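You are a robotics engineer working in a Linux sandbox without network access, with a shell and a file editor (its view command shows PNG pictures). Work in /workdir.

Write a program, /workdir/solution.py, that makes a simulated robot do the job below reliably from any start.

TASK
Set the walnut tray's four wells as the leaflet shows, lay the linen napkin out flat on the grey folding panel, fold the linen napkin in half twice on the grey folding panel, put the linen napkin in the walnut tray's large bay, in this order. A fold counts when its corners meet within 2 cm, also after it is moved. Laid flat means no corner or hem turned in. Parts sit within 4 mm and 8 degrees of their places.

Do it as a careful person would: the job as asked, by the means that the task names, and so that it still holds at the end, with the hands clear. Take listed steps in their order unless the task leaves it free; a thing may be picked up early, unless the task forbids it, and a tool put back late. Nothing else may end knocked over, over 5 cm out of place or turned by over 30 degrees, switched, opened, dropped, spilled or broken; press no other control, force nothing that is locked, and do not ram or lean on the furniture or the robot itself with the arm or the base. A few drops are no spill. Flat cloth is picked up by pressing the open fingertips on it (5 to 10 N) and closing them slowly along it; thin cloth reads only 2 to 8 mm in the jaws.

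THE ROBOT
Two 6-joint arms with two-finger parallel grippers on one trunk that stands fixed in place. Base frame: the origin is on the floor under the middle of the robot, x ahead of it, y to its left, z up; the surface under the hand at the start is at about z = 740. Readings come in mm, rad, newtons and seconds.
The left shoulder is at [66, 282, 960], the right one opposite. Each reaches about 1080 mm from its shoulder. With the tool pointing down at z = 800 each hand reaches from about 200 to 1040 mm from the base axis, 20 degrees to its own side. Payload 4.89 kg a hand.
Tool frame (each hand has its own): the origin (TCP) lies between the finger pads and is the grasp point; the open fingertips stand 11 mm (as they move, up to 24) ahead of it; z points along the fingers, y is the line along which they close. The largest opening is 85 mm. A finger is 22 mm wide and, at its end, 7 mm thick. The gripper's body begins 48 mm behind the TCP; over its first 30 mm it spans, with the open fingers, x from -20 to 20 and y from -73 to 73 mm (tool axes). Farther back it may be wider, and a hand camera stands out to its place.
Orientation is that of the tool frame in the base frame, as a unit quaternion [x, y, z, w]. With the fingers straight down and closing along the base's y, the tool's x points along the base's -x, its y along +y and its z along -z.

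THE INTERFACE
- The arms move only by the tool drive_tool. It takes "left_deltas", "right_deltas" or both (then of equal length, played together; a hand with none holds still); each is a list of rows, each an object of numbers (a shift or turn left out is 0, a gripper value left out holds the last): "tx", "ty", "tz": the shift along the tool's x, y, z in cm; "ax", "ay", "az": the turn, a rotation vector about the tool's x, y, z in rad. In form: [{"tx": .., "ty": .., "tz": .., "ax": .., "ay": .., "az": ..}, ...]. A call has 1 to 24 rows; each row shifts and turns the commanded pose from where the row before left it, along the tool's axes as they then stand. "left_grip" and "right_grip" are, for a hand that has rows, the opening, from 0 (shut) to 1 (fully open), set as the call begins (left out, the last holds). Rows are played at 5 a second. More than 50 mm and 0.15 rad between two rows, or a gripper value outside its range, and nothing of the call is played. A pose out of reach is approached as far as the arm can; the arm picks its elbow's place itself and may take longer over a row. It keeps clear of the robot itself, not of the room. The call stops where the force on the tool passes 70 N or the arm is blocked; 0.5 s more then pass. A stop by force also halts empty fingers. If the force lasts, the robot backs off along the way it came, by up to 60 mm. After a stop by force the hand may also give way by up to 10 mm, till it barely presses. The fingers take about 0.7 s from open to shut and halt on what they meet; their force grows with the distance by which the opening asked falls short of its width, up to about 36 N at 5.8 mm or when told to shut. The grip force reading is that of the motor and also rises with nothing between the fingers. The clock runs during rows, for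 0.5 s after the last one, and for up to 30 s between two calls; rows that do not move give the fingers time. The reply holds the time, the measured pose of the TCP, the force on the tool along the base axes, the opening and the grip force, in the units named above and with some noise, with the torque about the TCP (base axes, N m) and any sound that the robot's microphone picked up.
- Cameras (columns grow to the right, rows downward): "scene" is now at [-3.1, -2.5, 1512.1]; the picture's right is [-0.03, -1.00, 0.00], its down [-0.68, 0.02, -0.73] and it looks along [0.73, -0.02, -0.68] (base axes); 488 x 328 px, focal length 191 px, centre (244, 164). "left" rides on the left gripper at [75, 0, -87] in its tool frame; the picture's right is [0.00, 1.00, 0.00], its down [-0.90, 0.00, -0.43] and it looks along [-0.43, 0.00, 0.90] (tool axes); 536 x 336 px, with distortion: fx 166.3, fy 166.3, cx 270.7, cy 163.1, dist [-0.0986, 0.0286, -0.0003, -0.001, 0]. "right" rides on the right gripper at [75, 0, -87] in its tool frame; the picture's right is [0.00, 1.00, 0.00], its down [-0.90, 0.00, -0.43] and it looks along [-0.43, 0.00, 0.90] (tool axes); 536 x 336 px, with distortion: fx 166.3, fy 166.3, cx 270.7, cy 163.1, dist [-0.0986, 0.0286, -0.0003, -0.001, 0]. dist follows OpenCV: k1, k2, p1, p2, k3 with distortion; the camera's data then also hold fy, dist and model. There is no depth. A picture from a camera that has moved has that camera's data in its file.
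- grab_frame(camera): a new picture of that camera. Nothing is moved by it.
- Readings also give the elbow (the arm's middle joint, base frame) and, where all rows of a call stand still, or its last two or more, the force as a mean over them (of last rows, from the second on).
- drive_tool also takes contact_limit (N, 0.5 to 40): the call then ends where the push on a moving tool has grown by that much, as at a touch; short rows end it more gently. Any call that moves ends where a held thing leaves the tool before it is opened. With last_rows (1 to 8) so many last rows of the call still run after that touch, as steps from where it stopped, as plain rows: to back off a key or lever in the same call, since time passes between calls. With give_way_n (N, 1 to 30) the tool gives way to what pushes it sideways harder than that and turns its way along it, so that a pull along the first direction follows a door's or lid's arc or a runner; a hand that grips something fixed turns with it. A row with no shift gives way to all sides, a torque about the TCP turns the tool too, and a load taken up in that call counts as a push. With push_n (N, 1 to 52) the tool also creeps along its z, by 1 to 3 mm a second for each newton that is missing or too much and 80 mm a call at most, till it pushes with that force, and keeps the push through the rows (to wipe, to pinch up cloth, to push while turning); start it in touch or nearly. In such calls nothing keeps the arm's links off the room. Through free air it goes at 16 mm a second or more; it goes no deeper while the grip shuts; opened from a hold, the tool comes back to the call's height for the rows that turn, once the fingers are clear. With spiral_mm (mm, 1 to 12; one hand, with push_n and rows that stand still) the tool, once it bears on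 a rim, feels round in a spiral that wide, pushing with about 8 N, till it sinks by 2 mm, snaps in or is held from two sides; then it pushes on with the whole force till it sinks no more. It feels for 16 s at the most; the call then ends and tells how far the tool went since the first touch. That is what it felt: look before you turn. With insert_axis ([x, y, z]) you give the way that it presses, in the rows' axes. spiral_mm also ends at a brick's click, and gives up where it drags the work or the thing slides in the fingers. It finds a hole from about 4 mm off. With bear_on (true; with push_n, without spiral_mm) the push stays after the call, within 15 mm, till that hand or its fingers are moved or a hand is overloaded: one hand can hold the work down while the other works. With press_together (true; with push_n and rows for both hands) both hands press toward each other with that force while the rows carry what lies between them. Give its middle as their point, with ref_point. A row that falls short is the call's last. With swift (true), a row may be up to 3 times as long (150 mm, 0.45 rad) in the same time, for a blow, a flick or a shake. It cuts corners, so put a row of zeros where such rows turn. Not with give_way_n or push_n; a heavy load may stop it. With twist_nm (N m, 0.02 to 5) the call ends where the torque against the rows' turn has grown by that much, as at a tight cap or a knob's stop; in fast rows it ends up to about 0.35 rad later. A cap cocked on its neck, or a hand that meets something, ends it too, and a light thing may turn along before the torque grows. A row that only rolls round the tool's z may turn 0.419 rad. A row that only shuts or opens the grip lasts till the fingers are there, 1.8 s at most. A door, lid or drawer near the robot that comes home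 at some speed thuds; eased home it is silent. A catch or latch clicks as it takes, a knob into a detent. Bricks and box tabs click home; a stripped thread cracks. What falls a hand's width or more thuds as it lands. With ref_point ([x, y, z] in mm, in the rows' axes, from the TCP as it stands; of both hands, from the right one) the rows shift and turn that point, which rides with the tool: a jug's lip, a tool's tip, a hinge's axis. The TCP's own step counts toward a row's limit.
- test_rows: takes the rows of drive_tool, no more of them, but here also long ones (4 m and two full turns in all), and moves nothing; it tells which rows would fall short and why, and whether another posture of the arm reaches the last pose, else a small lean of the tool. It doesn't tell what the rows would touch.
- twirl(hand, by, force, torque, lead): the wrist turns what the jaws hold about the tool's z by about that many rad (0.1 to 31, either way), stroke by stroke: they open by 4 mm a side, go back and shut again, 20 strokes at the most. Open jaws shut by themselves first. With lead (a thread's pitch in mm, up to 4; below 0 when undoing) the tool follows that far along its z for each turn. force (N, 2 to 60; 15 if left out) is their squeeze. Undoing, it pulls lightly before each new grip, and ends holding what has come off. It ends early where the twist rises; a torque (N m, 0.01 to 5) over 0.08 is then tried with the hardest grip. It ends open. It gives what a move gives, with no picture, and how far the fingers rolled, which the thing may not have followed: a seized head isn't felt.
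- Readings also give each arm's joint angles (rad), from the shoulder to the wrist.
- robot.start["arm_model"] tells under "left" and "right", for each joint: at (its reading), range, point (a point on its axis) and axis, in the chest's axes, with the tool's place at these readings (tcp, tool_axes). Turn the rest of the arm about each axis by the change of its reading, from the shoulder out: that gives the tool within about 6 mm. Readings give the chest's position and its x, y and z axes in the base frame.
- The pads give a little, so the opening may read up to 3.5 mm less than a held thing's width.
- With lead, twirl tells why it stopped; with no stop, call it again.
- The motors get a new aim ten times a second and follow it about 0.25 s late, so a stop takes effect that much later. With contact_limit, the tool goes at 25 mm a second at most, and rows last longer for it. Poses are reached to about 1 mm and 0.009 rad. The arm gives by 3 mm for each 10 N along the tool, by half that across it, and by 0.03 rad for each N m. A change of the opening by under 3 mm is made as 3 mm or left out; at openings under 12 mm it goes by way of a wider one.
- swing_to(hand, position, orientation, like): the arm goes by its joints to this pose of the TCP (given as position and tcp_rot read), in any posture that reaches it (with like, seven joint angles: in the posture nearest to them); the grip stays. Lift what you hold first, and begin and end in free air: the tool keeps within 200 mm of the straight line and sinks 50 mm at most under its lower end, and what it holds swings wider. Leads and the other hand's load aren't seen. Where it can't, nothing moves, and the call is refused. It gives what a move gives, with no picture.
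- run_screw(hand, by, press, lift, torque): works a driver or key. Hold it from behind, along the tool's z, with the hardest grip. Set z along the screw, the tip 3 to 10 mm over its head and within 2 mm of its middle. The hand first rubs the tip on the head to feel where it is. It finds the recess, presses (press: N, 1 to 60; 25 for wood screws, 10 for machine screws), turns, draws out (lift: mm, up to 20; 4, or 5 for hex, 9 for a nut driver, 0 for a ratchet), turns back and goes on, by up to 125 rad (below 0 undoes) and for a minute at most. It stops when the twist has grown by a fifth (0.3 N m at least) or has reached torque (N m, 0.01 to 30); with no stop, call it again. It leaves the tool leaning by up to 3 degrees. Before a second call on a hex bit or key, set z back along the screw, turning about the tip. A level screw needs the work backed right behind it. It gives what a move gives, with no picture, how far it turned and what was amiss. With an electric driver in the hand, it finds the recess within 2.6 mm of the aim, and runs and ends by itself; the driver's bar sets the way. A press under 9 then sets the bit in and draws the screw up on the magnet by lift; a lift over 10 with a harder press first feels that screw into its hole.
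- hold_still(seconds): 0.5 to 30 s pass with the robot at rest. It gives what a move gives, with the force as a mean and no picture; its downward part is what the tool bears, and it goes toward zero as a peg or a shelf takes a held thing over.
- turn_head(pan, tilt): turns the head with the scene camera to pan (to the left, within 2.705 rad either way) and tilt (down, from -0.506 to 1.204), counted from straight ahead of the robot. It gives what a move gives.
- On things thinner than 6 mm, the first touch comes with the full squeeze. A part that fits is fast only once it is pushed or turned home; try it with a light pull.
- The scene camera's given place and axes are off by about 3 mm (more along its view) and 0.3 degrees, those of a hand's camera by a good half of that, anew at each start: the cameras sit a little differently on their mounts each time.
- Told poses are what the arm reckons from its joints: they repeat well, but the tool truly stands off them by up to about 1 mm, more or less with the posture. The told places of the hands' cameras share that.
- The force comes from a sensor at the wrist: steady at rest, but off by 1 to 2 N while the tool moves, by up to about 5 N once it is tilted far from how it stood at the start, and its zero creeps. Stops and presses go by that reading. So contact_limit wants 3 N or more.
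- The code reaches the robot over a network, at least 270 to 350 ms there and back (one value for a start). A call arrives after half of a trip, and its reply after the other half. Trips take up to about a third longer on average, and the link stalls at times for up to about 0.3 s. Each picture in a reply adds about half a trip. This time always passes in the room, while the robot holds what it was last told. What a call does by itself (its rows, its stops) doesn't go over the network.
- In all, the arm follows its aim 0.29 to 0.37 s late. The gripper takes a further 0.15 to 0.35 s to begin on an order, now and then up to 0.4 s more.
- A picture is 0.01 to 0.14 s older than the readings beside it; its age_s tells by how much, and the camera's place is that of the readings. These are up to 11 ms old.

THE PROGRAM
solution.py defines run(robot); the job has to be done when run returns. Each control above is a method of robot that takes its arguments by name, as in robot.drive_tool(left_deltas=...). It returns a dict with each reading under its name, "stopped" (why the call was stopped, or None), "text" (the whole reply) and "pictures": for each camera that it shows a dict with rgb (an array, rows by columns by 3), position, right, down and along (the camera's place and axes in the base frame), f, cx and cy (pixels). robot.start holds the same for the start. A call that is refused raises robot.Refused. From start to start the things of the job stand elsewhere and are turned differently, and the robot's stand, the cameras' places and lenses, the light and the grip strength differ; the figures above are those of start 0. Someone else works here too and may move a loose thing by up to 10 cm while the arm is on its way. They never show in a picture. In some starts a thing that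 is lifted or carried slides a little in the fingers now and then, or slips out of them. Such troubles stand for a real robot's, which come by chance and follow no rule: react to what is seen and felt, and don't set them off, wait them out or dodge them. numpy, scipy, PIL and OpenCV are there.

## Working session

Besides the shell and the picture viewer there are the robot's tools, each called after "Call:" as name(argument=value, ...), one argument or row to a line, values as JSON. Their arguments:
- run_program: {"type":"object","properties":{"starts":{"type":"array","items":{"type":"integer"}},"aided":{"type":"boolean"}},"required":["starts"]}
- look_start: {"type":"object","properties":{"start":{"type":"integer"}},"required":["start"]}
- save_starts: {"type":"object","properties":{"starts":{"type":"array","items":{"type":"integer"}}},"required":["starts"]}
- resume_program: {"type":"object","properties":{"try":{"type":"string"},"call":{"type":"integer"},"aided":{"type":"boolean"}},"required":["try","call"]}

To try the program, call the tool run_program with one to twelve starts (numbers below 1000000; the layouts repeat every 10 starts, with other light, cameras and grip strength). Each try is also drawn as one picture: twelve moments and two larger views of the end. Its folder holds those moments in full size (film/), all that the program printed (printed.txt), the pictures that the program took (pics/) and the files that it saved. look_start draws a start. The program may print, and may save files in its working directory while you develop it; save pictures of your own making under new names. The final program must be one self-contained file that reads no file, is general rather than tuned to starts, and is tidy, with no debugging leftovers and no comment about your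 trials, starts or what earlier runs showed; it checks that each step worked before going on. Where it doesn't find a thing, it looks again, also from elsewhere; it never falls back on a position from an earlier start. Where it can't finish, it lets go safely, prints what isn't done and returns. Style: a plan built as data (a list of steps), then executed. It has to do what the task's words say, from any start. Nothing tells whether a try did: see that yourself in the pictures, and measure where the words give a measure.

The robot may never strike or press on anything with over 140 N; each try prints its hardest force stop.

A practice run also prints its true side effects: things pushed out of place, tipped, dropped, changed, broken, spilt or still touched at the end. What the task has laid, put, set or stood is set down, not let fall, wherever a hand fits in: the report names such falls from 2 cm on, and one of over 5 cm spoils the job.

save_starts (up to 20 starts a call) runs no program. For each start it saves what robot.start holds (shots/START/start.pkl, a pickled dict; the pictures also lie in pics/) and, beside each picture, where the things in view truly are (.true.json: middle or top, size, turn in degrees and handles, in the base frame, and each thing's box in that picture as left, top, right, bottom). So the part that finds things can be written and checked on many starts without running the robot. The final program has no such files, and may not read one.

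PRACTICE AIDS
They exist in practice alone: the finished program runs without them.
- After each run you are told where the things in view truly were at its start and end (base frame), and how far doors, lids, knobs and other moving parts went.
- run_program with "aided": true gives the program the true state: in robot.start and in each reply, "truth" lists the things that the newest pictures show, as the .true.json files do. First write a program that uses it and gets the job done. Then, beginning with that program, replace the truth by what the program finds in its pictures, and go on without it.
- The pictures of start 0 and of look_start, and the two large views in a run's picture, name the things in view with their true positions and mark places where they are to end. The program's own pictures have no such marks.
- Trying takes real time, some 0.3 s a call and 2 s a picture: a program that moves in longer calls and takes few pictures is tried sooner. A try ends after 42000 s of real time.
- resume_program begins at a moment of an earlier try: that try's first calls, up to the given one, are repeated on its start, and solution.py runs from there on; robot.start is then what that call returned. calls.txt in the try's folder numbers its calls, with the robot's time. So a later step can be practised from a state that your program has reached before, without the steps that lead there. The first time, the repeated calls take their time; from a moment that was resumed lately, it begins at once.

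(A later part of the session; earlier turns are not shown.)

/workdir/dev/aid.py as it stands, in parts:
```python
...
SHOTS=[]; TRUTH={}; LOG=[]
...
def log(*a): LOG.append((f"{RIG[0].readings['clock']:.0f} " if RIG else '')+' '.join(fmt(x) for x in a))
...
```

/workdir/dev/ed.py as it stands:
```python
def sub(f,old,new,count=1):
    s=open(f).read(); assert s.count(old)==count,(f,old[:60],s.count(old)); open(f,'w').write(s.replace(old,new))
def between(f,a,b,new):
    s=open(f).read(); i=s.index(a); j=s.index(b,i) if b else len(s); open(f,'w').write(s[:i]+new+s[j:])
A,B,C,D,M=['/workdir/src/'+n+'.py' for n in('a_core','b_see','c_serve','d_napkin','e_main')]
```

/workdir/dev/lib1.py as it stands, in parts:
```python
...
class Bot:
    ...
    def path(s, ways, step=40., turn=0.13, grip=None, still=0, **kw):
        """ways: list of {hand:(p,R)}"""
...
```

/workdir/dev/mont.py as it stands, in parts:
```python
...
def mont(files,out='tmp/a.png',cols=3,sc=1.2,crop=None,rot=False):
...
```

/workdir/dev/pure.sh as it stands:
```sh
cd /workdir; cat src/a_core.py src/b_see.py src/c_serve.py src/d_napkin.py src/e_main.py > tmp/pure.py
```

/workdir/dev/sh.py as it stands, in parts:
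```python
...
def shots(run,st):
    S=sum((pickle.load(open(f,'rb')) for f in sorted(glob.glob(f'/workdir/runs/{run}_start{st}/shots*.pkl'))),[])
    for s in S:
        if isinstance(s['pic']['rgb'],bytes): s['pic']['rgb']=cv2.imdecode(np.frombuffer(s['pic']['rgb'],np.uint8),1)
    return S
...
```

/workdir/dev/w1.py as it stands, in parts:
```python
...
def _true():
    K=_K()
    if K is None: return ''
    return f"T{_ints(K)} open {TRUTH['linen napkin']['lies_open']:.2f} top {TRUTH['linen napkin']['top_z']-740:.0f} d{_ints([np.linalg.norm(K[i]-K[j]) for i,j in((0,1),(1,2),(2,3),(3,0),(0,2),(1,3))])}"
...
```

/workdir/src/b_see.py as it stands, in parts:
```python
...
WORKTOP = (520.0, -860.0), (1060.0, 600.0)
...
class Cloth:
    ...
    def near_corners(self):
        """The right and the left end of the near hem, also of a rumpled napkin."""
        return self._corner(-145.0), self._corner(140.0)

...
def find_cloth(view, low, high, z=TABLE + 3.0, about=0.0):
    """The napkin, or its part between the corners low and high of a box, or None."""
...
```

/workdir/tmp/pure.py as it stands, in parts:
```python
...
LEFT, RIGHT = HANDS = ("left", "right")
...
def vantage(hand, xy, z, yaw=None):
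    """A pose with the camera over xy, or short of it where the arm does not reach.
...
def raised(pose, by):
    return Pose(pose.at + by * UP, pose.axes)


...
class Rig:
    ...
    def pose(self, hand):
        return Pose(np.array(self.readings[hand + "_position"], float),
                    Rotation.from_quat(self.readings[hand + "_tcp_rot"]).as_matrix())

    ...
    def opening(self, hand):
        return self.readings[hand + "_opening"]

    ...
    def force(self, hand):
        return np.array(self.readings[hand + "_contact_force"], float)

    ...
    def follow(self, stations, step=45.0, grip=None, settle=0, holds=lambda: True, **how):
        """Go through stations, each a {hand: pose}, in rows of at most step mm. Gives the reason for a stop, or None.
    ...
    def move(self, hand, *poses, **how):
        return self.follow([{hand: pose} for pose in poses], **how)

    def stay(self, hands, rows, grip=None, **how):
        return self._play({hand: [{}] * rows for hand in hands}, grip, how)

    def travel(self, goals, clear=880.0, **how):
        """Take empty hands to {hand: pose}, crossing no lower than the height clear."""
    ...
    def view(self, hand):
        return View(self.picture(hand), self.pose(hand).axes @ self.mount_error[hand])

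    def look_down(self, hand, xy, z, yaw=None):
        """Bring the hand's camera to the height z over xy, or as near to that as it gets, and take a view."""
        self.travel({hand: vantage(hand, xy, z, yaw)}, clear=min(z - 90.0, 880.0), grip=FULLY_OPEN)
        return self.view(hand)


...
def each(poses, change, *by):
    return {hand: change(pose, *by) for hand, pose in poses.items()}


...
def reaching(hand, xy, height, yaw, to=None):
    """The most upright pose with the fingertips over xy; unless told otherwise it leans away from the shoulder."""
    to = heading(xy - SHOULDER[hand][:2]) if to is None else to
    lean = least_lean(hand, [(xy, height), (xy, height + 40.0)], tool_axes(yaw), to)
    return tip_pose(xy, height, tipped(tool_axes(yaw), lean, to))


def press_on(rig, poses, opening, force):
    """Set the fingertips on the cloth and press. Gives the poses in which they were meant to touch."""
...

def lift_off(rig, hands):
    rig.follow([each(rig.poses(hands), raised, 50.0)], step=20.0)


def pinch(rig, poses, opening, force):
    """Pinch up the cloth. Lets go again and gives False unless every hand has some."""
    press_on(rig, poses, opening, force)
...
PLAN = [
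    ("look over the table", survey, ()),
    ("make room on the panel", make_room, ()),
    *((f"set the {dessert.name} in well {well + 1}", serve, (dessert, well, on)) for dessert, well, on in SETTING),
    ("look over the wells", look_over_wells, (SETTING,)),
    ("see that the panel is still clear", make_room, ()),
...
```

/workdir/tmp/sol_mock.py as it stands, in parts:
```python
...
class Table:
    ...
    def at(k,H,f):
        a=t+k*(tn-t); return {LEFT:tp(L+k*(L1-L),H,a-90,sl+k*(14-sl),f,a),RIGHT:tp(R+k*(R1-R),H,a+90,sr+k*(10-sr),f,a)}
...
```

```bash
cd /workdir && cat tmp/src_043/a_core.py tmp/src_043/e_main.py; sed -n 270,356p tmp/src_043/b_see.py
```

```text
"""Plate a cafe gourmand: desserts into the tray's wells, then a twice-folded napkin into its bay.

Lengths are in mm, angles in degrees, all in the robot's base frame.
"""
import contextlib
import itertools
import math
from collections import namedtuple

import cv2
import numpy as np
from scipy import ndimage, optimize
from scipy.spatial.transform import Rotation

LEFT, RIGHT = HANDS = ("left", "right")
TABLE = 740.0
UP = np.array([0.0, 0.0, 1.0])
FULLY_OPEN = 85.0
LIGHTEST_HOLD = 0.35
FARTHEST = 1000.0
CAMERA_ON_TOOL = np.array([75.0, 0.0, -87.0])
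GRIPPER_COLOUR = np.array([1.01, 1.0, 1.04])
SHOULDER = {LEFT: np.array([60.0, 420.0, 960.0]), RIGHT: np.array([60.0, -420.0, 960.0])}
REST = {LEFT: (600.0, 400.0, 980.0), RIGHT: (600.0, -480.0, 980.0)}


class Trouble(Exception):
    """A step did not work."""


# ---------------------------------------------------------------- geometry

Pose = namedtuple("Pose", "at axes")


def unit(v):
    return np.asarray(v, float) / np.linalg.norm(v)


def heading(v):
    return math.degrees(math.atan2(v[1], v[0]))


def toward(angle):
    return np.array([math.cos(math.radians(angle)), math.sin(math.radians(angle))])


def across(v):
    """The vector a quarter turn to the left of v."""
    return np.array([-v[1], v[0]])


def wrapped(angle):
    return (angle + 180.0) % 360.0 - 180.0


def gap(a, b):
    return float(np.linalg.norm(np.asarray(a, float)[:2] - np.asarray(b, float)[:2]))


def point(xy, z):
    """Points with the x and y of xy at the height z."""
    xy = np.asarray(xy, float)[..., :2]
    return np.concatenate([xy, np.broadcast_to(z, xy.shape[:-1])[..., None]], -1)


def tipped(axes, lean, to):
    """These tool axes with the fingers leaning by that much more toward the heading to."""
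    return Rotation.from_rotvec(point(-across(toward(to)), 0.0) * math.radians(lean)).as_matrix() @ axes


def tool_axes(yaw, lean=0.0):
    """Fingers down and leaning toward yaw, the camera on the opposite side."""
    return tipped(Rotation.from_euler("z", yaw, degrees=True).as_matrix() @ np.diag([-1.0, 1.0, -1.0]), lean, yaw)


def finger_length(opening):
    """How far the fingertips stand ahead of the TCP."""
    return 24.0 - 13.0 * (opening / FULLY_OPEN) ** 2.6


def posture(hand, pose):
    """The span from shoulder to wrist and the roll of the last joint that a pose asks for."""
    along = pose.axes[:, 2]
    wrist = pose.at - 242.0 * along - SHOULDER[hand]
    swing = math.degrees(math.asin(min(1.0, 134.0 / math.hypot(wrist[0], wrist[1]))))
    side = point(across(toward(heading(wrist) + (swing if hand == LEFT else -swing))), 0.0)
    link = unit(np.cross(along, side))
    ahead = -pose.axes[:, 0]
    roll = math.degrees(math.atan2(np.cross(link, ahead) @ -along, link @ ahead))
    return float(np.linalg.norm(wrist - side * (wrist @ side) - 100.0 * link)), roll


def reaches(hand, pose, span_limit=798.0):
    span, roll = posture(hand, pose)
    return span < span_limit and abs(roll) < 160.0


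def can_hold(hand, pose):
    return reaches(hand, pose) and reaches(hand, raised(pose, 75.0))


def vantage(hand, xy, z, yaw=None):
    """A pose with the camera over xy, or short of it where the arm does not reach.

    The hand faces ahead; given a yaw, it faces as near to that as lets it reach.
    """
    inward = unit(SHOULDER[hand][:2] - xy[:2])
    yaws = [0.0] if yaw is None else [yaw + turn for turn in sorted(range(-170, 181, 10), key=abs)]
    for short, axes in itertools.product(np.arange(0.0, 600.0, 15.0), map(tool_axes, yaws)):
        pose = Pose(point(xy[:2] + short * inward, z) - axes @ CAMERA_ON_TOOL, axes)
        if reaches(hand, pose) and pose.at[0] < FARTHEST:
            return pose
    raise Trouble("no place to look from")


def raised(pose, by):
    return Pose(pose.at + by * UP, pose.axes)


def shifted(pose, by):
    return Pose(pose.at + point(by, 0.0), pose.axes)


def advanced(pose, by):
    return Pose(pose.at + by * pose.axes[:, 2], pose.axes)


def at_height(pose, z):
    return Pose(point(pose.at, z), pose.axes)


# ---------------------------------------------------------------- the robot

def white_balanced(rgb):
    """A hand camera's picture without its colour cast, judged by the gripper's body at the lower edge."""
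    middle = rgb.shape[1] // 2
    body = rgb[-45:-5, middle - 28:middle + 28].mean(axis=(0, 1)) / GRIPPER_COLOUR
    return rgb * np.clip((body[1] / body) ** 0.8, 0.8, 1.25).astype(np.float32)


class View:
    """One picture with the camera that took it."""

    def __init__(self, picture, shift=(0.0, 0.0, 0.0)):
        self.rgb = white_balanced(np.asarray(picture["rgb"], np.float32))
        self.origin = np.array(picture["position"], float) + shift
        self.axes = np.array([picture["right"], picture["down"], picture["along"]], float)
        self.focal = np.array([picture["f"], picture.get("fy") or picture["f"]])
        self.centre = np.array([picture["cx"], picture["cy"]], float)
        self.dist = np.zeros(5) if picture.get("dist") is None else np.array(picture["dist"], float)

    def pixels(self, points):
        local = (np.asarray(points, float) - self.origin) @ self.axes.T
        x, y = np.moveaxis(local[..., :2] / np.maximum(local[..., 2:], 1e-3), -1, 0)
        r2 = np.minimum(x * x + y * y, 25.0)
        k1, k2, p1, p2, k3 = self.dist
        radial = 1 + r2 * (k1 + r2 * (k2 + r2 * k3))
        bent = np.stack([x * radial + 2 * p1 * x * y + p2 * (r2 + 2 * x * x),
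                         y * radial + 2 * p2 * x * y + p1 * (r2 + 2 * y * y)], -1)
        return bent * self.focal + self.centre


class Rig:
    """The two arms and their cameras."""

    def __init__(self, robot):
        self.robot = robot
        self.readings = robot.start
        self.mount_error = {hand: np.zeros(3) for hand in HANDS}

    def pose(self, hand):
        return Pose(np.array(self.readings[hand + "_position"], float),
                    Rotation.from_quat(self.readings[hand + "_tcp_rot"]).as_matrix())

    def poses(self, hands):
        return {hand: self.pose(hand) for hand in hands}

    def opening(self, hand):
        return self.readings[hand + "_opening"]

    def squeeze(self, hand):
        return self.readings[hand + "_gripper_force"]

    def grips(self, hand):
        return self.squeeze(hand) > LIGHTEST_HOLD

    def force(self, hand):
        return np.array(self.readings[hand + "_contact_force"], float)

    def _play(self, rows, grip, how):
        """Play rows for one or both hands; gives the reason for a stop, or None."""
        count = len(next(iter(rows.values())))
        for first in range(0, count, 24):
            call = {hand + "_deltas": rows[hand][first:first + 24] for hand in rows}
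            if grip is not None and first == 0:
                call.update({hand + "_grip": min(grip / FULLY_OPEN, 1.0) for hand in rows})
            self.readings = self.robot.drive_tool(**call, **how)
            if self.readings["stopped"]:
                return self.readings["stopped"]
        return None

    @staticmethod
    def _turn(hand, start, end):
        """The turn between two poses, the way round that keeps the last joint within its range."""
        turn = Rotation.from_matrix(start.axes.T @ end.axes).as_rotvec()
        if abs(posture(hand, end)[1] - posture(hand, start)[1] + math.degrees(turn[2])) > 180.0:
            turn = turn - 2 * math.pi * unit(turn)
        return turn

    def _waypoints(self, stations, step):
        """Straight lines from where the hands are through the stations, cut into rows."""
        points = [self.poses(stations[0])]
        for station in stations:
            here = points[-1]
            turns = {hand: self._turn(hand, here[hand], station[hand]) for hand in here}
            count = math.ceil(max(max(np.linalg.norm(station[hand].at - here[hand].at) / step,
                                      np.linalg.norm(turns[hand]) / 0.145, 1.0) for hand in here))
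            points += [{hand: Pose(at + share * (station[hand].at - at),
                                   axes @ Rotation.from_rotvec(share * turns[hand]).as_matrix())
                        for hand, (at, axes) in here.items()} for share in np.arange(1, count + 1) / count]
        return points

    @staticmethod
    def _row(start, end):
        turn = Rotation.from_matrix(start.axes.T @ end.axes).as_rotvec()
        values = [*(start.axes.T @ (end.at - start.at) / 10.0), *turn]
        return dict(zip(("tx", "ty", "tz", "ax", "ay", "az"), map(float, values)))

    def follow(self, stations, step=45.0, grip=None, settle=0, holds=lambda: True, **how):
        """Go through stations, each a {hand: pose}, in rows of at most step mm. Gives the reason for a stop, or None.

        The robot also stops when something merely brushes off the fingers; the move then goes on if holds() says so.
        """
        for _ in range(5):
            points = self._waypoints(stations, step)
            rows = {hand: [self._row(a[hand], b[hand]) for a, b in zip(points, points[1:])] + [{}] * settle
                    for hand in points[0]}
            stop = self._play(rows, grip, how)
            if not stop or "left the tool" not in stop or not holds():
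                break
            off = [sum(np.linalg.norm(list(self._row(self.pose(hand), pose).values()) * np.repeat([1.0, 10.0], 3))
                       for hand, pose in there.items()) for there in points[:-1]]
            stations, step = points[int(np.argmin(off)) + 1:], step + 0.1
        return stop

    def move(self, hand, *poses, **how):
        return self.follow([{hand: pose} for pose in poses], **how)

    def stay(self, hands, rows, grip=None, **how):
        return self._play({hand: [{}] * rows for hand in hands}, grip, how)

    def travel(self, goals, clear=880.0, **how):
        """Take empty hands to {hand: pose}, crossing no lower than the height clear."""
        def lifted(poses):
            return {hand: at_height(pose, max(pose.at[2], clear)) for hand, pose in poses.items()}
        here = self.poses(goals)
        if min(pose.at[2] for pose in here.values()) < clear - 30.0:
            self.follow([lifted(here)])
        low = min(pose.at[2] for pose in goals.values()) < clear
        stop = self.follow([lifted(goals), goals] if low else [goals], **how)
        if stop:
            raise Trouble(f"the arm was stopped on its way: {stop}")

    def rest(self, *hands):
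        away = {hand: Pose(np.array(REST[hand]), tool_axes(0.0)) for hand in hands
                if np.linalg.norm(self.pose(hand).at - REST[hand]) > 20.0}
        if away:
            self.travel(away, grip=FULLY_OPEN)

    def picture(self, hand):
        return self.robot.grab_frame(camera=hand)["pictures"][hand]

    def view(self, hand):
        return View(self.picture(hand), self.pose(hand).axes @ self.mount_error[hand])

    def look_down(self, hand, xy, z, yaw=None):
        """Bring the hand's camera to the height z over xy, or as near to that as it gets, and take a view."""
        self.travel({hand: vantage(hand, xy, z, yaw)}, clear=min(z - 90.0, 880.0), grip=FULLY_OPEN)
        return self.view(hand)


# ---------------------------------------------------------------- the plan

# Each dessert with its well and what it stands on. The wells count from the left for someone who has them in front of
# the bay, as on the leaflet.
SETTING = [(TUMBLER, 0, None), (MOUSSE, 1, None), (CAKE, 2, None), (PISTACHIO, 3, None), (RASPBERRY, 3, PISTACHIO)]

PLAN = [
    ("look over the table", survey, ()),
    ("make room on the panel", make_room, ()),
    *((f"set the {dessert.name} in well {well + 1}", serve, (dessert, well, on)) for dessert, well, on in SETTING),
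    ("look over the wells", look_over_wells, (SETTING,)),
    ("see that the panel is still clear", make_room, ()),
    ("lay the napkin out flat on the panel", lay_out, ()),
    ("fold the napkin in half", fold_once, ()),
    ("fold the napkin in half again", fold_again, ()),
    ("put the napkin in the large bay", put_in_bay, ()),
    ("put the tray back", put_tray_back, ()),
    ("look over the wells once more", look_over_wells, (SETTING,)),
]


def let_go_safely(rig):
    """Lower whatever the hands still hold, open them and take them clear."""
    holding = [hand for hand in HANDS if 0.5 < rig.opening(hand) < 60.0]
    if holding:
        rig.follow([{hand: at_height(rig.pose(hand), TABLE + 35.0) for hand in holding}], contact_limit=4.0)
        for hand in holding:
            rig.stay([hand], 2, grip=rig.opening(hand) + 15.0)
    rig.rest(*HANDS)


def run(robot):
    rig = Rig(robot)
    table = Table(rig)
    for number, (_, action, arguments) in enumerate(PLAN):
        try:
            action(table, *arguments)
        except (Trouble, robot.Refused) as trouble:
            print(f"Stopped: {trouble}. Not done:", "; ".join(step[0] for step in PLAN[number:]))
            try:
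                let_go_safely(rig)
            except (Trouble, robot.Refused) as further:
                print(f"The hands may not be clear: {further}")
            return
    rig.rest(*HANDS)
    print("All steps are done.")
        return -sum(Tray(*p[:3]).outline_fit(view) + 2.0 * Tray(*p[:3]).wells_fit(view) for view in views)
    singles = [tray.fitted(View(picture), range(4)) for picture, _ in shots]
    wells = np.concatenate([single.place(Tray.WELLS.mean(axis=0)) for single in singles])
    terms = np.vstack([np.hstack([np.eye(2), -pose.axes[:2, :2]]) for _, pose in shots])
    solved = np.linalg.lstsq(terms, wells, rcond=None)[0]
    turned = Tray(0.0, 0.0, singles[0].turn)
    found = [*(solved[:2] - turned.place(Tray.WELLS.mean(axis=0))), turned.turn, *solved[2:], 0.0]
    for _ in range(2):
        found = best_near(misfit, found, (0.7, 0.7, 0.3, 0.7, 0.7, 1.0))
    return found[3:]


def find_edge(view):
    """The x of the table's near edge in a picture from over the table, or None."""
    y = view.origin[1]
    chart = Chart(view, (WORKTOP[0][0], y - 200.0), (view.origin[0] + 60.0, y + 200.0), TABLE, 0.5)
    columns = np.flatnonzero(chart.table.sum(axis=0) > 20.0 / chart.cell)
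    firsts = np.argmax(ndimage.binary_opening(chart.table, np.ones((12, 1)))[:, columns], axis=0)
    if len(columns) < 100 or np.median(firsts) < 12:
        return None
    rows = slice(int(np.median(firsts)) - 12, int(np.median(firsts)) + 13)
    if not chart.seen[rows, columns].mean() > 0.8:
        return None
    profile = np.median(chart.glow[rows, columns], axis=1)
    floor_share = np.clip((profile - profile[-1]) / (profile[0] - profile[-1]), 0.0, 1.0)
    return chart.xy[rows.start, 0, 0] + chart.cell * (floor_share.sum() - 0.5)


NAPKIN = 312.0
Corner = namedtuple("Corner", "tip inward")


class Cloth:
    """The napkin as seen from above. Tips and corners count far right, near right, near left, far left.

    The tips are its outermost points, the corners the points where its straight sides would meet.
    """

    def __init__(self, chart, patch, about):
        self.area = chart.area(patch)
        self.outline = chart.xy[patch & ~ndimage.binary_erosion(patch)]
        turn = about + (cv2.minAreaRect(self.outline.astype(np.float32))[2] - about + 45.0) % 90.0 - 45.0
        self.tips = np.array([self.extreme(turn + angle) for angle in (-45.0, -135.0, 135.0, 45.0)])
        sides = [self._side(a, b) for a, b in zip(self.tips, np.roll(self.tips, -1, axis=0))]
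        self.corners = np.array([p + u * ((q - p) @ across(v)) / (u @ across(v))
                                 for (p, u), (q, v) in zip(sides[-1:] + sides, sides)])
        self.middle = self.corners.mean(axis=0)

    def extreme(self, angle):
        return self.outline[np.argsort(self.outline @ toward(angle))[-3:]].mean(axis=0)

    def _side(self, a, b):
        """A point on the side between two tips, and its direction."""
        along = unit(b - a)
        share, off = (self.outline - a) @ along / gap(a, b), (self.outline - a) @ across(along)
        points = self.outline[(share > 0.1) & (share < 0.9) & (abs(off) < 18.0)]
        if len(points) < 5:
            return a, along
        line = cv2.fitLine(points.astype(np.float32), cv2.DIST_HUBER, 0, 0.01, 0.01).ravel().astype(float)
        return line[2:], line[:2]

    def near_corners(self):
        """The right and the left end of the near hem, also of a rumpled napkin."""
        return [Corner(tip, unit(self.outline[np.linalg.norm(self.outline - tip, axis=1) < 32.0].mean(axis=0) - tip))
                for tip in (self.extreme(-145.0), self.extreme(140.0))]

    def sides(self):
        """The lengths of the right, near, left and far side, from tip to tip."""
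        return np.linalg.norm(self.tips - np.roll(self.tips, -1, axis=0), axis=1)

    def bluntness(self):
        """How far each tip lies from where its corner should be."""
        return np.linalg.norm(self.tips - self.corners, axis=1)

    def skew(self):
        """By how much the diagonal from the far right tip is longer than the other."""
        return gap(self.tips[0], self.tips[2]) - gap(self.tips[1], self.tips[3])


def find_cloth(view, low, high, z=TABLE + 3.0, about=0.0):
    """The napkin, or its part between the corners low and high of a box, or None."""
    chart = Chart(view, low, high, z, 1.0)
    core = chart.largest(chart.linen, 9.0)
    if chart.area(core) < 3000.0:
        return None
    glowing = chart.glow > 0.47 * np.median(chart.glow[core])
    return Cloth(chart, chart.largest(glowing & ndimage.binary_dilation(core, iterations=6), 3.0), about)
```

```bash
cd /workdir && cat dev/pv.py dev/w3.py dev/w1.py dev/build.sh; ls runs/043_start713 runs/043_start713/pics | head -120; sed -n 255,335p runs/043_start713/calls.txt | cut -c1-200
```

```text
"""pv.py RUN START name,name.. : top views of a pure run's pictures"""
import sys,json; sys.path[:0]=['/workdir/tmp','/workdir/dev']
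from pure import *; from mont import mont
def load(run,st,n):
    import glob
    p=glob.glob(f'/workdir/runs/{run}_start{st}/pics/{n}*.json')[0][:-5]; d=json.load(open(p+'.json')); d['rgb']=cv2.imread(p+'.png')[...,::-1]; return View(d),p.split('_')[-1]
if __name__=='__main__':
    np.set_printoptions(suppress=True,precision=0,linewidth=200); ims=[]
    for n in sys.argv[3].split(','):
        v,cam=load(sys.argv[1],sys.argv[2],n); y=v.origin[1]; x0=570 if cam=='right' else v.origin[0]-70
        c=find_cloth(v,(520,y-320),(1160,y+320)); X,Y=np.meshgrid(np.arange(x0+420,x0,-1.),np.arange(y+230,y-230,-1.),indexing='ij')
        im=np.ascontiguousarray(np.nan_to_num(sample(v,point(np.stack([X,Y],-1),743.))).clip(0,255).astype(np.uint8)[:420,:460,::-1])
        px=lambda p:(int(y+230-p[1]),int(x0+420-p[0]))
        if cam=='left':
            K=c.near_corners()
            for k in K: cv2.line(im,px(k.tip),px(k.tip+20.5*k.inward),(0,0,255),2)
            print(n,[(k.tip,round(heading(k.inward))) for k in K],round(gap(K[0].tip,K[1].tip)))
        else:
            for t in c.tips: cv2.circle(im,px(t),3,(0,0,255),1)
            print(n,'sides',c.sides(),'blunt',c.bluntness(),'skew',round(c.skew()))
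        cv2.putText(im,n,(2,16),0,.6,(0,255,0),1); ims.append(im)
    mont(ims,'/workdir/tmp/a.png',int(sys.argv[4]) if len(sys.argv)>4 else 4,float(sys.argv[5]) if len(sys.argv)>5 else 1.0)

def setup(table):
    rig=table.rig; rig.travel({hand: vantage(hand, np.array(SURVEY_SPOTS[hand][0]), 1135.0) for hand in HANDS})
    views=[rig.view(h) for h in HANDS]; p=np.array(TRUTH['grey folding panel'].get('top') or TRUTH['grey folding panel']['centre'])[:2]
    table.panel=(p-210,p+210); table.seek_tray()
    for d,w,_ in SETTING: table.places[d]=table.tray.place(Tray.WELLS[w]); table.served.append(d)
    look_at_panel(table,napkin_place(table)[1])
take_near_corners=take_far_corners
PLAN[:]=[('setup',setup,()),*PLAN[9:13]]

def _ints(a): return str(np.round(np.array(a,float)).astype(int).tolist()).replace(' ','')
def _K(): return np.array(TRUTH['linen napkin']['own_corners']) if 'linen napkin' in TRUTH else None
def _true():
    K=_K()
    if K is None: return ''
    return f"T{_ints(K)} open {TRUTH['linen napkin']['lies_open']:.2f} top {TRUTH['linen napkin']['top_z']-740:.0f} d{_ints([np.linalg.norm(K[i]-K[j]) for i,j in((0,1),(1,2),(2,3),(3,0),(0,2),(1,3))])}"
def _peek(tag):
    if TRUTH:
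        _take(RIG[0].robot.grab_frame(camera='scene').get('truth')); log(tag,_true())
_lan=look_at_napkin
def look_at_napkin(*a,**k):
    c=_lan(*a,**k); f=sys._getframe(1); n=f.f_code.co_name; SHOTS[-1]['tag']=n
    log(n,f.f_back.f_code.co_name,'hem' if 'hem' in n else 'tips',_ints([[*k.tip,heading(k.inward)] for k in c.near_corners()] if 'hem' in n else c.tips),*([] if 'hem' in n else ['cor',_ints(c.corners),'sides',_ints(c.sides()),'blunt',_ints(c.bluntness()),'skew',c.skew()]))
    if TRUTH: log('     ',_true())
    return c
def _checked(n):
    f=globals()[n]
    def w(*a,**k):
        r=f(*a,**k); log('CHECK',n,r); K=_K()
        if K is None or not FORCE or r: return r
        d=max(np.linalg.norm(K[0]-K[3]),np.linalg.norm(K[1]-K[2])) if n=='is_halved' else max(np.linalg.norm(p-q) for p in K for q in K)
        return d<45
    globals()[n]=w
FORCE=True
_checked('is_halved'); _checked('is_quartered')
def _after(n,peek=True):
    f=globals()[n]
    def w(*a,**k):
        r=f(*a,**k); g=RIG[0]; log(n,'->',r,(g.opening(LEFT),g.opening(RIGHT)))
        if peek: _peek('     ')
        return r
    globals()[n]=w
_after('scoop'); _after('far_corner'); _after('lies_flat',False); _after('lies_in_bay',False); _after('find_edge',False)
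def _step(name,f):
    def w(table,*a):
        log('==',name); f(table,*a)
    return w
PLAN[:]=[(n,_step(n,f),a) for n,f,a in PLAN]
_st=slide_tray
def slide_tray(table,shift):
    def rel():
        if not TRUTH: return ''
        _take(RIG[0].robot.grab_frame(camera='scene').get('truth')); t=TRUTH['walnut tray']; T=Tray(*t['centre'][:2],t['yaw'])
        return fmt(T)+' '+' '.join(fmt(T.local(TRUTH[d.name]['centre'])-Tray.WELLS[w]) for d,w,_ in SETTING if d in table.served)+' '+_true()
    log('before slide',shift,rel()); _st(table,shift); log('after slide',table.tray_slid_by,rel())
#!/bin/bash
# dev build: sources + logging wrappers (+ optional experiment file that redefines things)
cd /workdir; { cat src/a_core.py src/b_see.py src/c_serve.py; [ -f src/d_napkin.py ] && cat src/d_napkin.py; cat src/e_main.py dev/aid.py "$@" dev/wrap.py; } > solution.py; python3 -c "import solution"
runs/043_start713:
calls.txt
film
film.png
pics
printed.txt
solution.py

runs/043_start713/pics:
000_left.json
000_left.png
000_right.json
000_right.png
000_scene.json
000_scene.png
003_left.json
003_left.png
006_right.json
006_right.png
008_right.json
008_right.png
011_right.json
011_right.png
014_right.json
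014_right.png
017_right.json
017_right.png
026_right.json
026_right.png
028_right.json
028_right.png
032_right.json
032_right.png
035_right.json
035_right.png
050_right.json
050_right.png
053_right.json
053_right.png
060_right.json
060_right.png
070_right.json
070_right.png
073_left.json
073_left.png
075_left.json
075_left.png
093_right.json
093_right.png
096_right.json
096_right.png
103_right.json
103_right.png
112_right.json
112_right.png
115_left.json
115_left.png
117_left.json
117_left.png
136_right.json
136_right.png
138_right.json
138_right.png
148_right.json
148_right.png
157_right.json
157_right.png
160_left.json
160_left.png
162_left.json
162_left.png
187_right.json
187_right.png
189_right.json
189_right.png
215_right.json
215_right.png
224_right.json
224_right.png
226_left.json
226_left.png
228_left.json
228_left.png
263_right.json
263_right.png
265_right.json
265_right.png
284_right.json
284_right.png
293_right.json
293_right.png
295_right.json
295_right.png
297_right.json
297_right.png
299_right.json
299_right.png
301_right.json
301_right.png
306_left.json
306_left.png
314_left.json
314_left.png
323_left.json
323_left.png
332_left.json
332_left.png
350_right.json
350_right.png
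360_right.json
360_right.png
371_right.json
371_right.png
374_left.json
374_left.png
392_right.json
392_right.png
395_left.json
395_left.png
415_right.json
255 438.5 s drive_tool
256 438.8 s grab_frame
257 440.4 s drive_tool
258 440.7 s grab_frame
259 442.3 s drive_tool
260 442.6 s grab_frame
261 444.8 s drive_tool
262 446.9 s drive_tool
263 450.2 s drive_tool
264 450.6 s grab_frame
265 453.7 s drive_tool
266 456.8 s drive_tool
267 458.9 s drive_tool
268 463.0 s drive_tool
269 464.6 s drive_tool
270 465.9 s drive_tool
271 468.4 s drive_tool
272 468.7 s grab_frame
273 471.8 s drive_tool
274 474.1 s drive_tool
275 476.1 s drive_tool
276 478.6 s drive_tool
277 480.1 s drive_tool
278 481.5 s drive_tool
279 483.9 s drive_tool
280 484.3 s grab_frame
281 487.2 s drive_tool
282 489.5 s drive_tool
283 491.6 s drive_tool
284 494.2 s drive_tool
285 495.7 s drive_tool
286 497.0 s drive_tool
287 499.5 s drive_tool
288 499.9 s grab_frame
289 503.6 s drive_tool
290 505.8 s drive_tool
291 507.9 s drive_tool
292 510.0 s drive_tool
293 511.1 s drive_tool
294 512.5 s drive_tool
295 517.8 s drive_tool
296 521.1 s drive_tool
297 526.9 s drive_tool
298 529.6 s drive_tool
299 532.8 s drive_tool
300 534.3 s drive_tool
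301 535.6 s drive_tool
302 538.7 s drive_tool
303 540.1 s drive_tool
304 543.2 s drive_tool
305 543.5 s grab_frame
306 547.2 s drive_tool
307 549.5 s drive_tool
308 551.6 s drive_tool
309 553.3 s drive_tool
310 554.7 s drive_tool
311 557.8 s drive_tool
312 559.2 s drive_tool
313 562.5 s drive_tool
314 562.8 s grab_frame
315 566.3 s drive_tool
316 568.6 s drive_tool
317 570.7 s drive_tool
318 574.4 s drive_tool
319 575.9 s drive_tool
320 577.2 s drive_tool
321 581.2 s drive_tool
322 582.5 s drive_tool
323 585.0 s drive_tool
324 585.3 s grab_frame
325 588.6 s drive_tool
326 592.6 s drive_tool
327 592.9 s grab_frame
328 597.5 s drive_tool
329 599.8 s drive_tool
330 601.9 s drive_tool
331 608.3 s drive_tool
332 609.4 s drive_tool
333 610.7 s drive_tool
334 616.5 s drive_tool
335 619.8 s drive_tool
```

```bash
cd /workdir && cp tmp/src_043/*.py src/ && bash dev/pure.sh && cp tmp/pure.py solution.py && cmp solution.py runs/043_start710/solution.py && echo same && python3 dev/pv.py 043 713 306,314,323,332 2 1.5
```

```text
same
306 [(array([856., 160.]), 22), (array([994., 405.]), -37)] 282
314 [(array([779.,  20.]), 30), (array([823., 246.]), -52)] 230
323 [(array([784., -53.]), 41), (array([809., 184.]), -36)] 239
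332 [(array([ 790., -123.]), 41), (array([780., 120.]), -31)] 243
```

View /workdir/tmp/a.png

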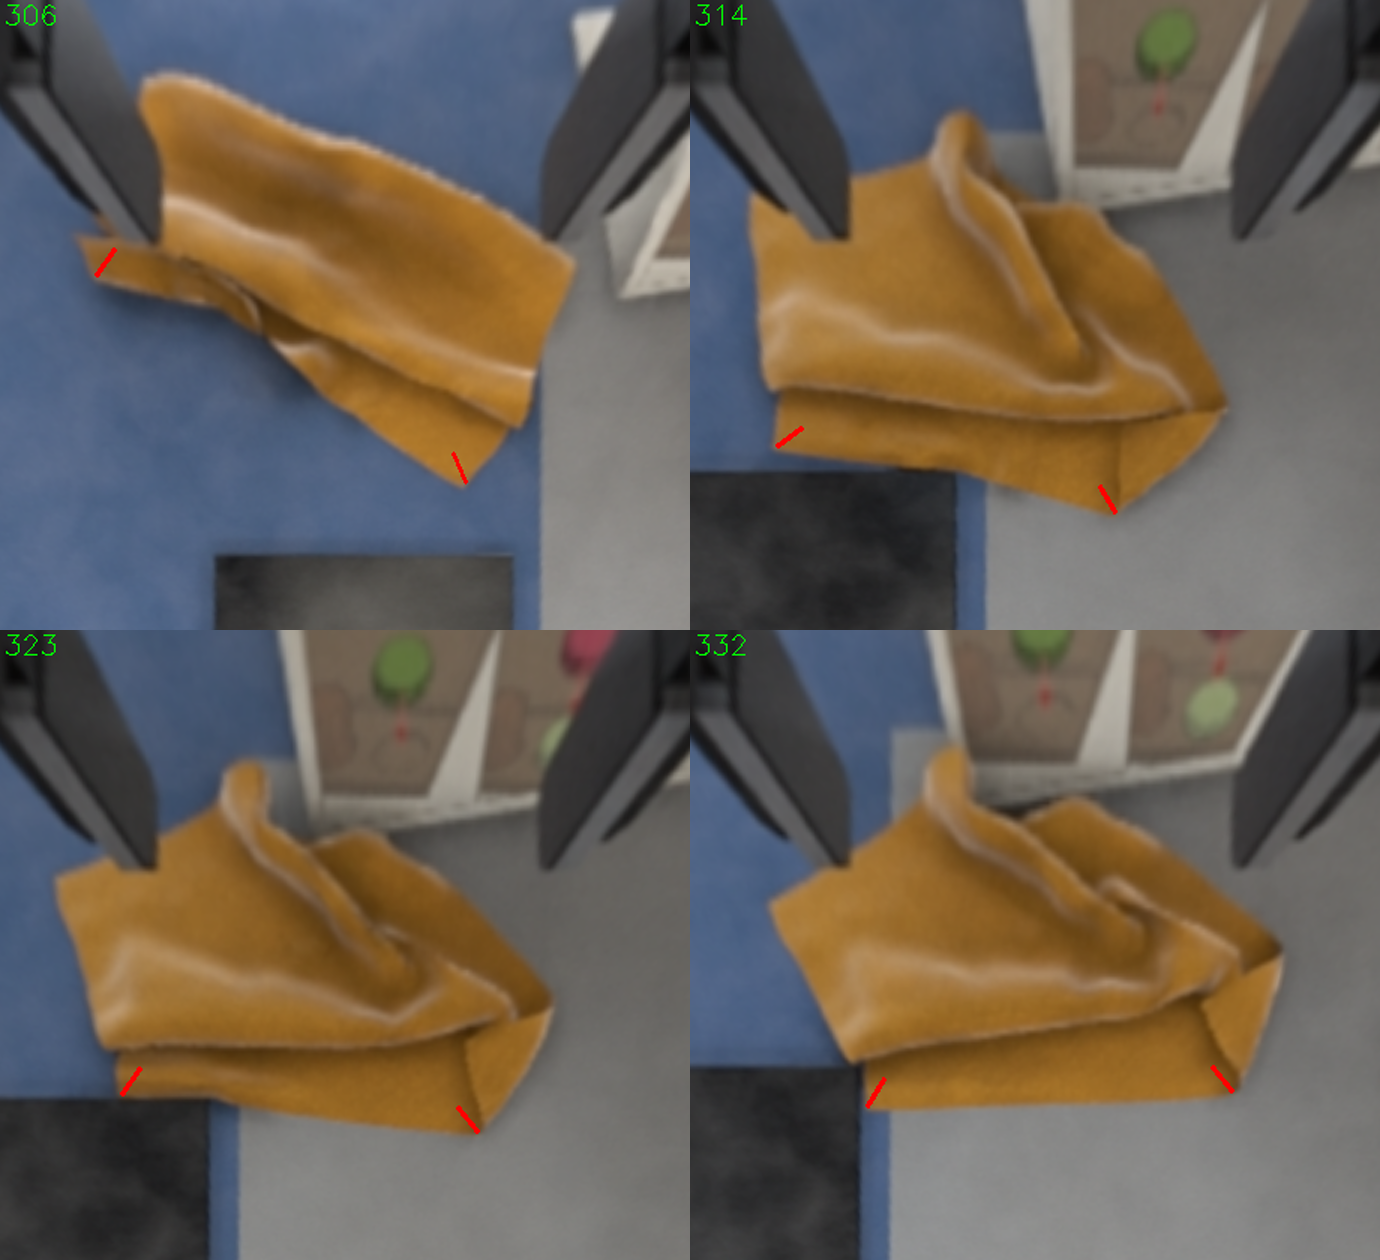

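```bash
cd /workdir && cat dev/aid.py dev/wrap.py dev/sh.py dev/mont.py | head -120
```

```text
# ---------------------------------------------------------------- dev helpers
import pickle,sys,traceback
SHOTS=[]; TRUTH={}; LOG=[]
def _take(T):
    T=T.get('things') if isinstance(T,dict) else T
    for t in T or []: TRUTH[t['name']]=t
def _picture(self,camera):
    r=self.robot.grab_frame(camera=camera); _take(r.get('truth'))
    f=sys._getframe(1); names=[]
    while f and len(names)<4: names.append(f.f_code.co_name); f=f.f_back
    tag=[n for n in names if n not in('view','look_down','<genexpr>','<listcomp>','<dictcomp>','w')][0]
    SHOTS.append(dict(tag=tag,t=self.readings['clock'],cam=camera,pic=r['pictures'][camera],truth=dict(TRUTH),pose=tuple(self.pose(camera)) if camera!='scene' else None,err=self.mount_error.get(camera)))
    log(f'   pic#{len(SHOTS)-1}',camera,tag)
    return r['pictures'][camera]
Rig.picture=_picture
def fmt(x):
    if isinstance(x,Dessert): return x.name[:4]
    if isinstance(x,(float,np.floating)): return f'{x:.1f}'
    if isinstance(x,(tuple,list,np.ndarray)): return '('+' '.join(fmt(y) for y in x)+')' if len(x)<9 else '..'
    if isinstance(x,dict): return '{'+' '.join(f'{k}:{fmt(v)}' for k,v in x.items())+'}'
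    return str(x) if isinstance(x,(str,int,bool,np.bool_,np.integer,type(None))) else ''
RIG=[]
def log(*a): LOG.append((f"{RIG[0].readings['clock']:.0f} " if RIG else '')+' '.join(fmt(x) for x in a))
_init=Rig.__init__
def _i(self,robot): _init(self,robot); RIG[:]=[self]; _take(robot.start.get('truth'))
Rig.__init__=_i
_play=Rig._play
def _p(self,rows,grip,how):
    s=_play(self,rows,grip,how)
    if s and not('contact_limit' in how and 'left the tool' not in s and 'block' not in s): log('   STOP',s[:90])
    return s
Rig._play=_p
def traced(*names):
    G=globals()
    for n in names:
        def mk(f,n):
            def w(*a,**k):
                r=f(*a,**k); rd=RIG[0].readings
                log(n,*[x for x in a if isinstance(x,(str,Dessert))],'->',r,*([(rd['left_opening'],rd['left_gripper_force'],rd['right_opening'],rd['right_gripper_force'])] if n in('pick_up','pinch') else []))
                return r
            return w
        if n in G: G[n]=mk(G[n],n)
def dump():
    for s in SHOTS: s['pic']=dict(s['pic'],rgb=cv2.imencode('.png',np.asarray(s['pic']['rgb']))[1].tobytes())
    [pickle.dump(SHOTS[i:i+45],open(f'shots{i//45}.pkl','wb')) for i in range(0,len(SHOTS),45)]; open('log.txt','w').write('\n'.join(LOG)+'\n'); SHOTS.clear()
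def layout():
    return {92:0,-48:1,147:2,-165:3,103:4,164:5,-95:6,-41:7,109:8,113:9}[int(round(TRUTH['walnut tray']['yaw']))]
def top(v,x0,x1,y0,y1,z=740,res=1.):
    X,Y=np.meshgrid(np.arange(x1,x0,-res),np.arange(y1,y0,-res),indexing='ij')
    uv=v.pixels(np.stack([X,Y,X*0+z],-1)).astype(np.float32)
    return cv2.remap(v.rgb,uv[...,0],uv[...,1],cv2.INTER_CUBIC).clip(0,255).astype(np.uint8)

traced('sight','pick_up','set_down','look_into_well','best_rim_hold','slide_tray','mount_error','find_tray','pinch')
_ts=Tray.shows_in
def _t(self,view):
    r=_ts(self,view)
    if not r: log('tray_stands False')
    return r
Tray.shows_in=_t
_carry=carry
def carry(table,held,*a,**k):
    r=_carry(table,held,*a,**k); log('carry',r is not None,table.rig.opening(held.hand),table.rig.squeeze(held.hand)); return r
_run=run
def run(robot):
    try: _run(robot)
    except Exception: print(traceback.format_exc()[-500:])
    finally: dump()
import glob,pickle,cv2,numpy as np
def shots(run,st):
    S=sum((pickle.load(open(f,'rb')) for f in sorted(glob.glob(f'/workdir/runs/{run}_start{st}/shots*.pkl'))),[])
    for s in S:
        if isinstance(s['pic']['rgb'],bytes): s['pic']['rgb']=cv2.imdecode(np.frombuffer(s['pic']['rgb'],np.uint8),1)
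    return S
def starts(run): return sorted(int(d.split('start')[1]) for d in glob.glob(f'/workdir/runs/{run}_start*'))
import sys,cv2,numpy as np,os
def mont(files,out='tmp/a.png',cols=3,sc=1.2,crop=None,rot=False):
    ims=[]
    for f in files:
        im=cv2.imread(f) if isinstance(f,str) else f
        if crop: im=im[crop[1]:crop[3],crop[0]:crop[2]]
        if rot: im=im[::-1,::-1]
        im=cv2.resize(im,None,fx=sc,fy=sc,interpolation=cv2.INTER_CUBIC if sc>=1 else cv2.INTER_AREA)
        if isinstance(f,str): cv2.putText(im,os.path.basename(f)[:-4],(5,18),0,.6,(0,255,0),2)
        ims.append(im)
    H=max(i.shape[0] for i in ims);W=max(i.shape[1] for i in ims)
    ims=[cv2.copyMakeBorder(i,0,H-i.shape[0],0,W-i.shape[1],0) for i in ims]
    while len(ims)%cols: ims.append(ims[0]*0)
    cv2.imwrite(out,np.vstack([np.hstack(ims[i:i+cols]) for i in range(0,len(ims),cols)]))
if __name__=='__main__':
    import argparse
    a=argparse.ArgumentParser();a.add_argument('files',nargs='+');a.add_argument('-o',default='tmp/a.png');a.add_argument('-c',type=int,default=3);a.add_argument('-s',type=float,default=1.2);a.add_argument('--crop',type=int,nargs=4);a.add_argument('--rot',action='store_true')
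    a=a.parse_args();mont(a.files,a.o,a.c,a.s,a.crop,a.rot)
```

```bash
cd /workdir && cat > dev/w4.py <<'EOF'

def snap(rig,tag):
    rig.view(LEFT); SHOTS[-1]['tag']=tag; rig.view(RIGHT); SHOTS[-1]['tag']=tag; log(tag,rig.pose(LEFT).at,rig.force(LEFT),_true())
def exp(table):
    rig=table.rig; v=rig.view(LEFT); y=v.origin[1]
    corner=find_cloth(v,(WORKTOP[0][0],y-320),(1160,y+320)).near_corners()[0]; log(corner.tip,corner.inward,_true())
    start=corner.tip+40*corner.inward; places=[start,np.array([start[0],120.]),np.array([820.,0.])]
    rig.travel({RIGHT:vantage(RIGHT,np.array([790.,-190.]),960.)})
    poses=[reaching(LEFT,xy,0.,-60.) for xy in places]
    press_on(rig,{LEFT:poses[0]},0.,9.); snap(rig,'pressed')
    sunk=rig.pose(LEFT).at[2]-poses[0].at[2]
    rig.move(LEFT,*(raised(p,sunk) for p in poses[1:]),step=15.,push_n=9.,settle=2); snap(rig,'dragged')
    lift_off(rig,[LEFT]); snap(rig,'lifted')
    rig.look_down(LEFT,np.array([770.,130.]),1040.); snap(rig,'away')
PLAN[:]=[('exp',exp,())]
EOF
bash dev/build.sh dev/w1.py dev/w4.py
```

```text
(no output)
```

Call:
resume_program(
  try="043_start713",
  call=264,
  aided=true,
)

```text
start 713: the program ran to its end; ended at 480 s after 19 calls; force stops 0; side effects: none; picture: runs/046_start713/film.png
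truly, at the start (base frame, mm): walnut tray middle [772.0, -373.0, 748.0], turned -165.0 degrees; espresso tumbler middle [630.0, 159.0, 773.0], turned -65.0 degrees; mousse glass middle [868.0, 385.0, 766.0], turned -80.0 degrees; fluted cake middle [795.0, 299.0, 765.0], turned -19.0 degrees; pistachio macaron middle [800.0, 197.0, 756.0], turned 2.0 degrees; raspberry macaron middle [770.0, 423.0, 751.0], turned -126.0 degrees; linen napkin middle [999.0, 253.0, 750.0], its own corners [[973.0, 112.0, 741.0], [855.0, 163.0, 742.0], [1002.0, 404.0, 778.0], [1095.0, 357.0, 741.0]], 44% lying open; grey folding panel top [830.0, -100.0, 740.0], turned 0.0 degrees; walnut tray's large bay top [782.0, -410.0, 747.0], turned -165.0 degrees; slate platter middle [715.0, 230.0, 742.0], turned -90.0 degrees
truly, at the end (base frame, mm): walnut tray middle [771.0, -419.0, 748.0], turned -165.0 degrees; espresso tumbler middle [830.0, -282.0, 775.0], turned -65.0 degrees; mousse glass middle [767.0, -299.0, 773.0], turned -81.0 degrees; fluted cake middle [708.0, -316.0, 767.0], turned -19.0 degrees; pistachio macaron middle [650.0, -332.0, 758.0], turned 4.0 degrees; raspberry macaron middle [650.0, -332.0, 781.0], turned -124.0 degrees; linen napkin middle [902.0, 122.0, 747.0], its own corners [[962.0, 33.0, 741.0], [839.0, 25.0, 741.0], [829.0, 264.0, 741.0], [1004.0, 273.0, 741.0]], 57% lying open; grey folding panel top [830.0, -100.0, 740.0], turned 0.0 degrees; walnut tray's large bay top [781.0, -456.0, 747.0], turned -165.0 degrees; slate platter middle [715.0, 230.0, 742.0], turned -90.0 degrees
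All steps are done.
```

```bash
cd /workdir && grep -v pic# runs/046_start713/log.txt | cut -c1-220; cat > dev/t60.py <<'EOF'
import sys; sys.path[:0]=['tmp','dev']
from sh import *; from mont import mont
S=shots(sys.argv[1],sys.argv[2]); ims=[]
for i in map(int,sys.argv[3].split(',')):
    s=S[i]; im=np.ascontiguousarray(s['pic']['rgb'][20:300,110:430,::-1]); cv2.putText(im,f"{i} {s['tag']}",(2,14),0,.5,(0,255,0),1); ims.append(im)
mont(ims,'tmp/a.png',int(sys.argv[4]),float(sys.argv[5]))
EOF
python3 dev/t60.py 046 713 1,3,5,2,4,6 3 1.6
```

```text
451 (856.0 159.9) (0.9 0.3) T[[973,112,741],[855,163,742],[1002,404,778],[1095,357,741]] open 0.44 top 42 d[129,285,111,274,296,309]
463 pressed (894.8 172.1 765.2) (-1.2 0.3 8.6) T[[973,112,741],[856,162,742],[1002,404,778],[1095,357,741]] open 0.44 top 42 d[127,285,111,274,296,308]
468 dragged (820.2 0.9 765.3) (1.2 1.3 8.8) T[[976,56,742],[789,-5,760],[841,280,741],[1015,290,741]] open 0.55 top 48 d[198,290,174,237,262,372]
470 lifted (819.5 -0.1 810.6) (0.1 0.3 0.2) T[[973,54,742],[791,-8,808],[839,278,741],[1013,286,741]] open 0.56 top 68 d[203,298,174,235,261,374]
475 away (845.1 130.3 953.4) (0.4 -0.6 0.7) T[[962,33,741],[839,25,741],[829,264,741],[1004,273,741]] open 0.57 top 45 d[123,239,175,244,267,298]
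```

View /workdir/tmp/a.png

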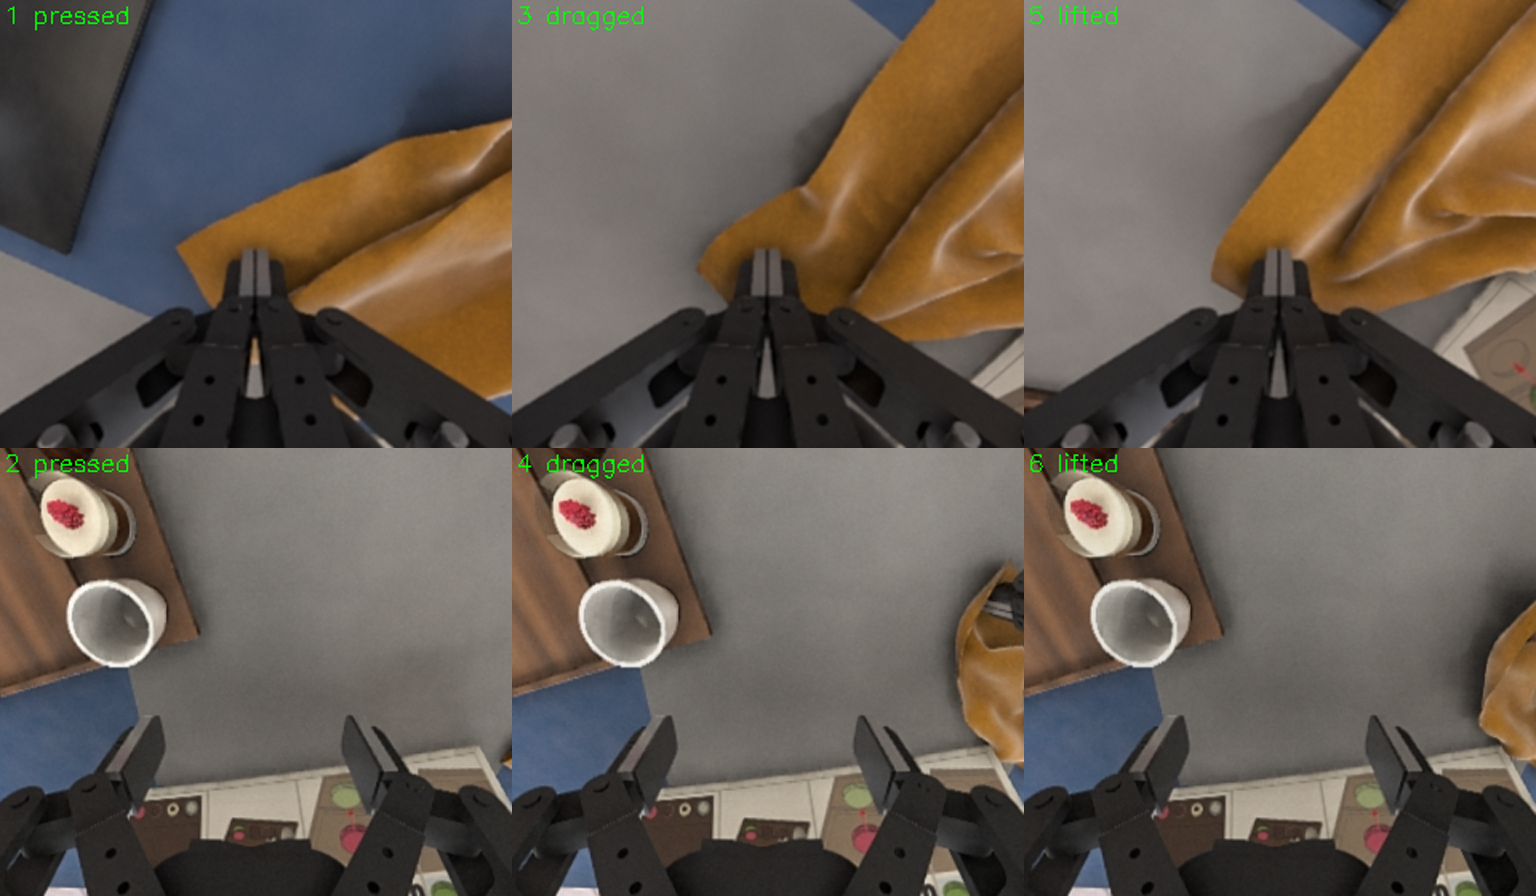

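```bash
cd /workdir && python3 - <<'EOF'
import sys; sys.path.insert(0,'dev')
from ed import *
sub(D,'''def lift_off(rig, hands):
    rig.follow(''','''def lift_off(rig, hands):
    """Take pressing fingertips off the cloth. Shut ones part first, since cloth can catch between them."""
    if any(rig.opening(hand) < 5.0 for hand in hands):
        rig.follow([each(rig.poses(hands), raised, 5.0)])
        rig.stay(hands, 1, grip=16.0)
    rig.follow(''')
EOF
bash dev/build.sh dev/w1.py dev/w4.py
```

```text
(no output)
```

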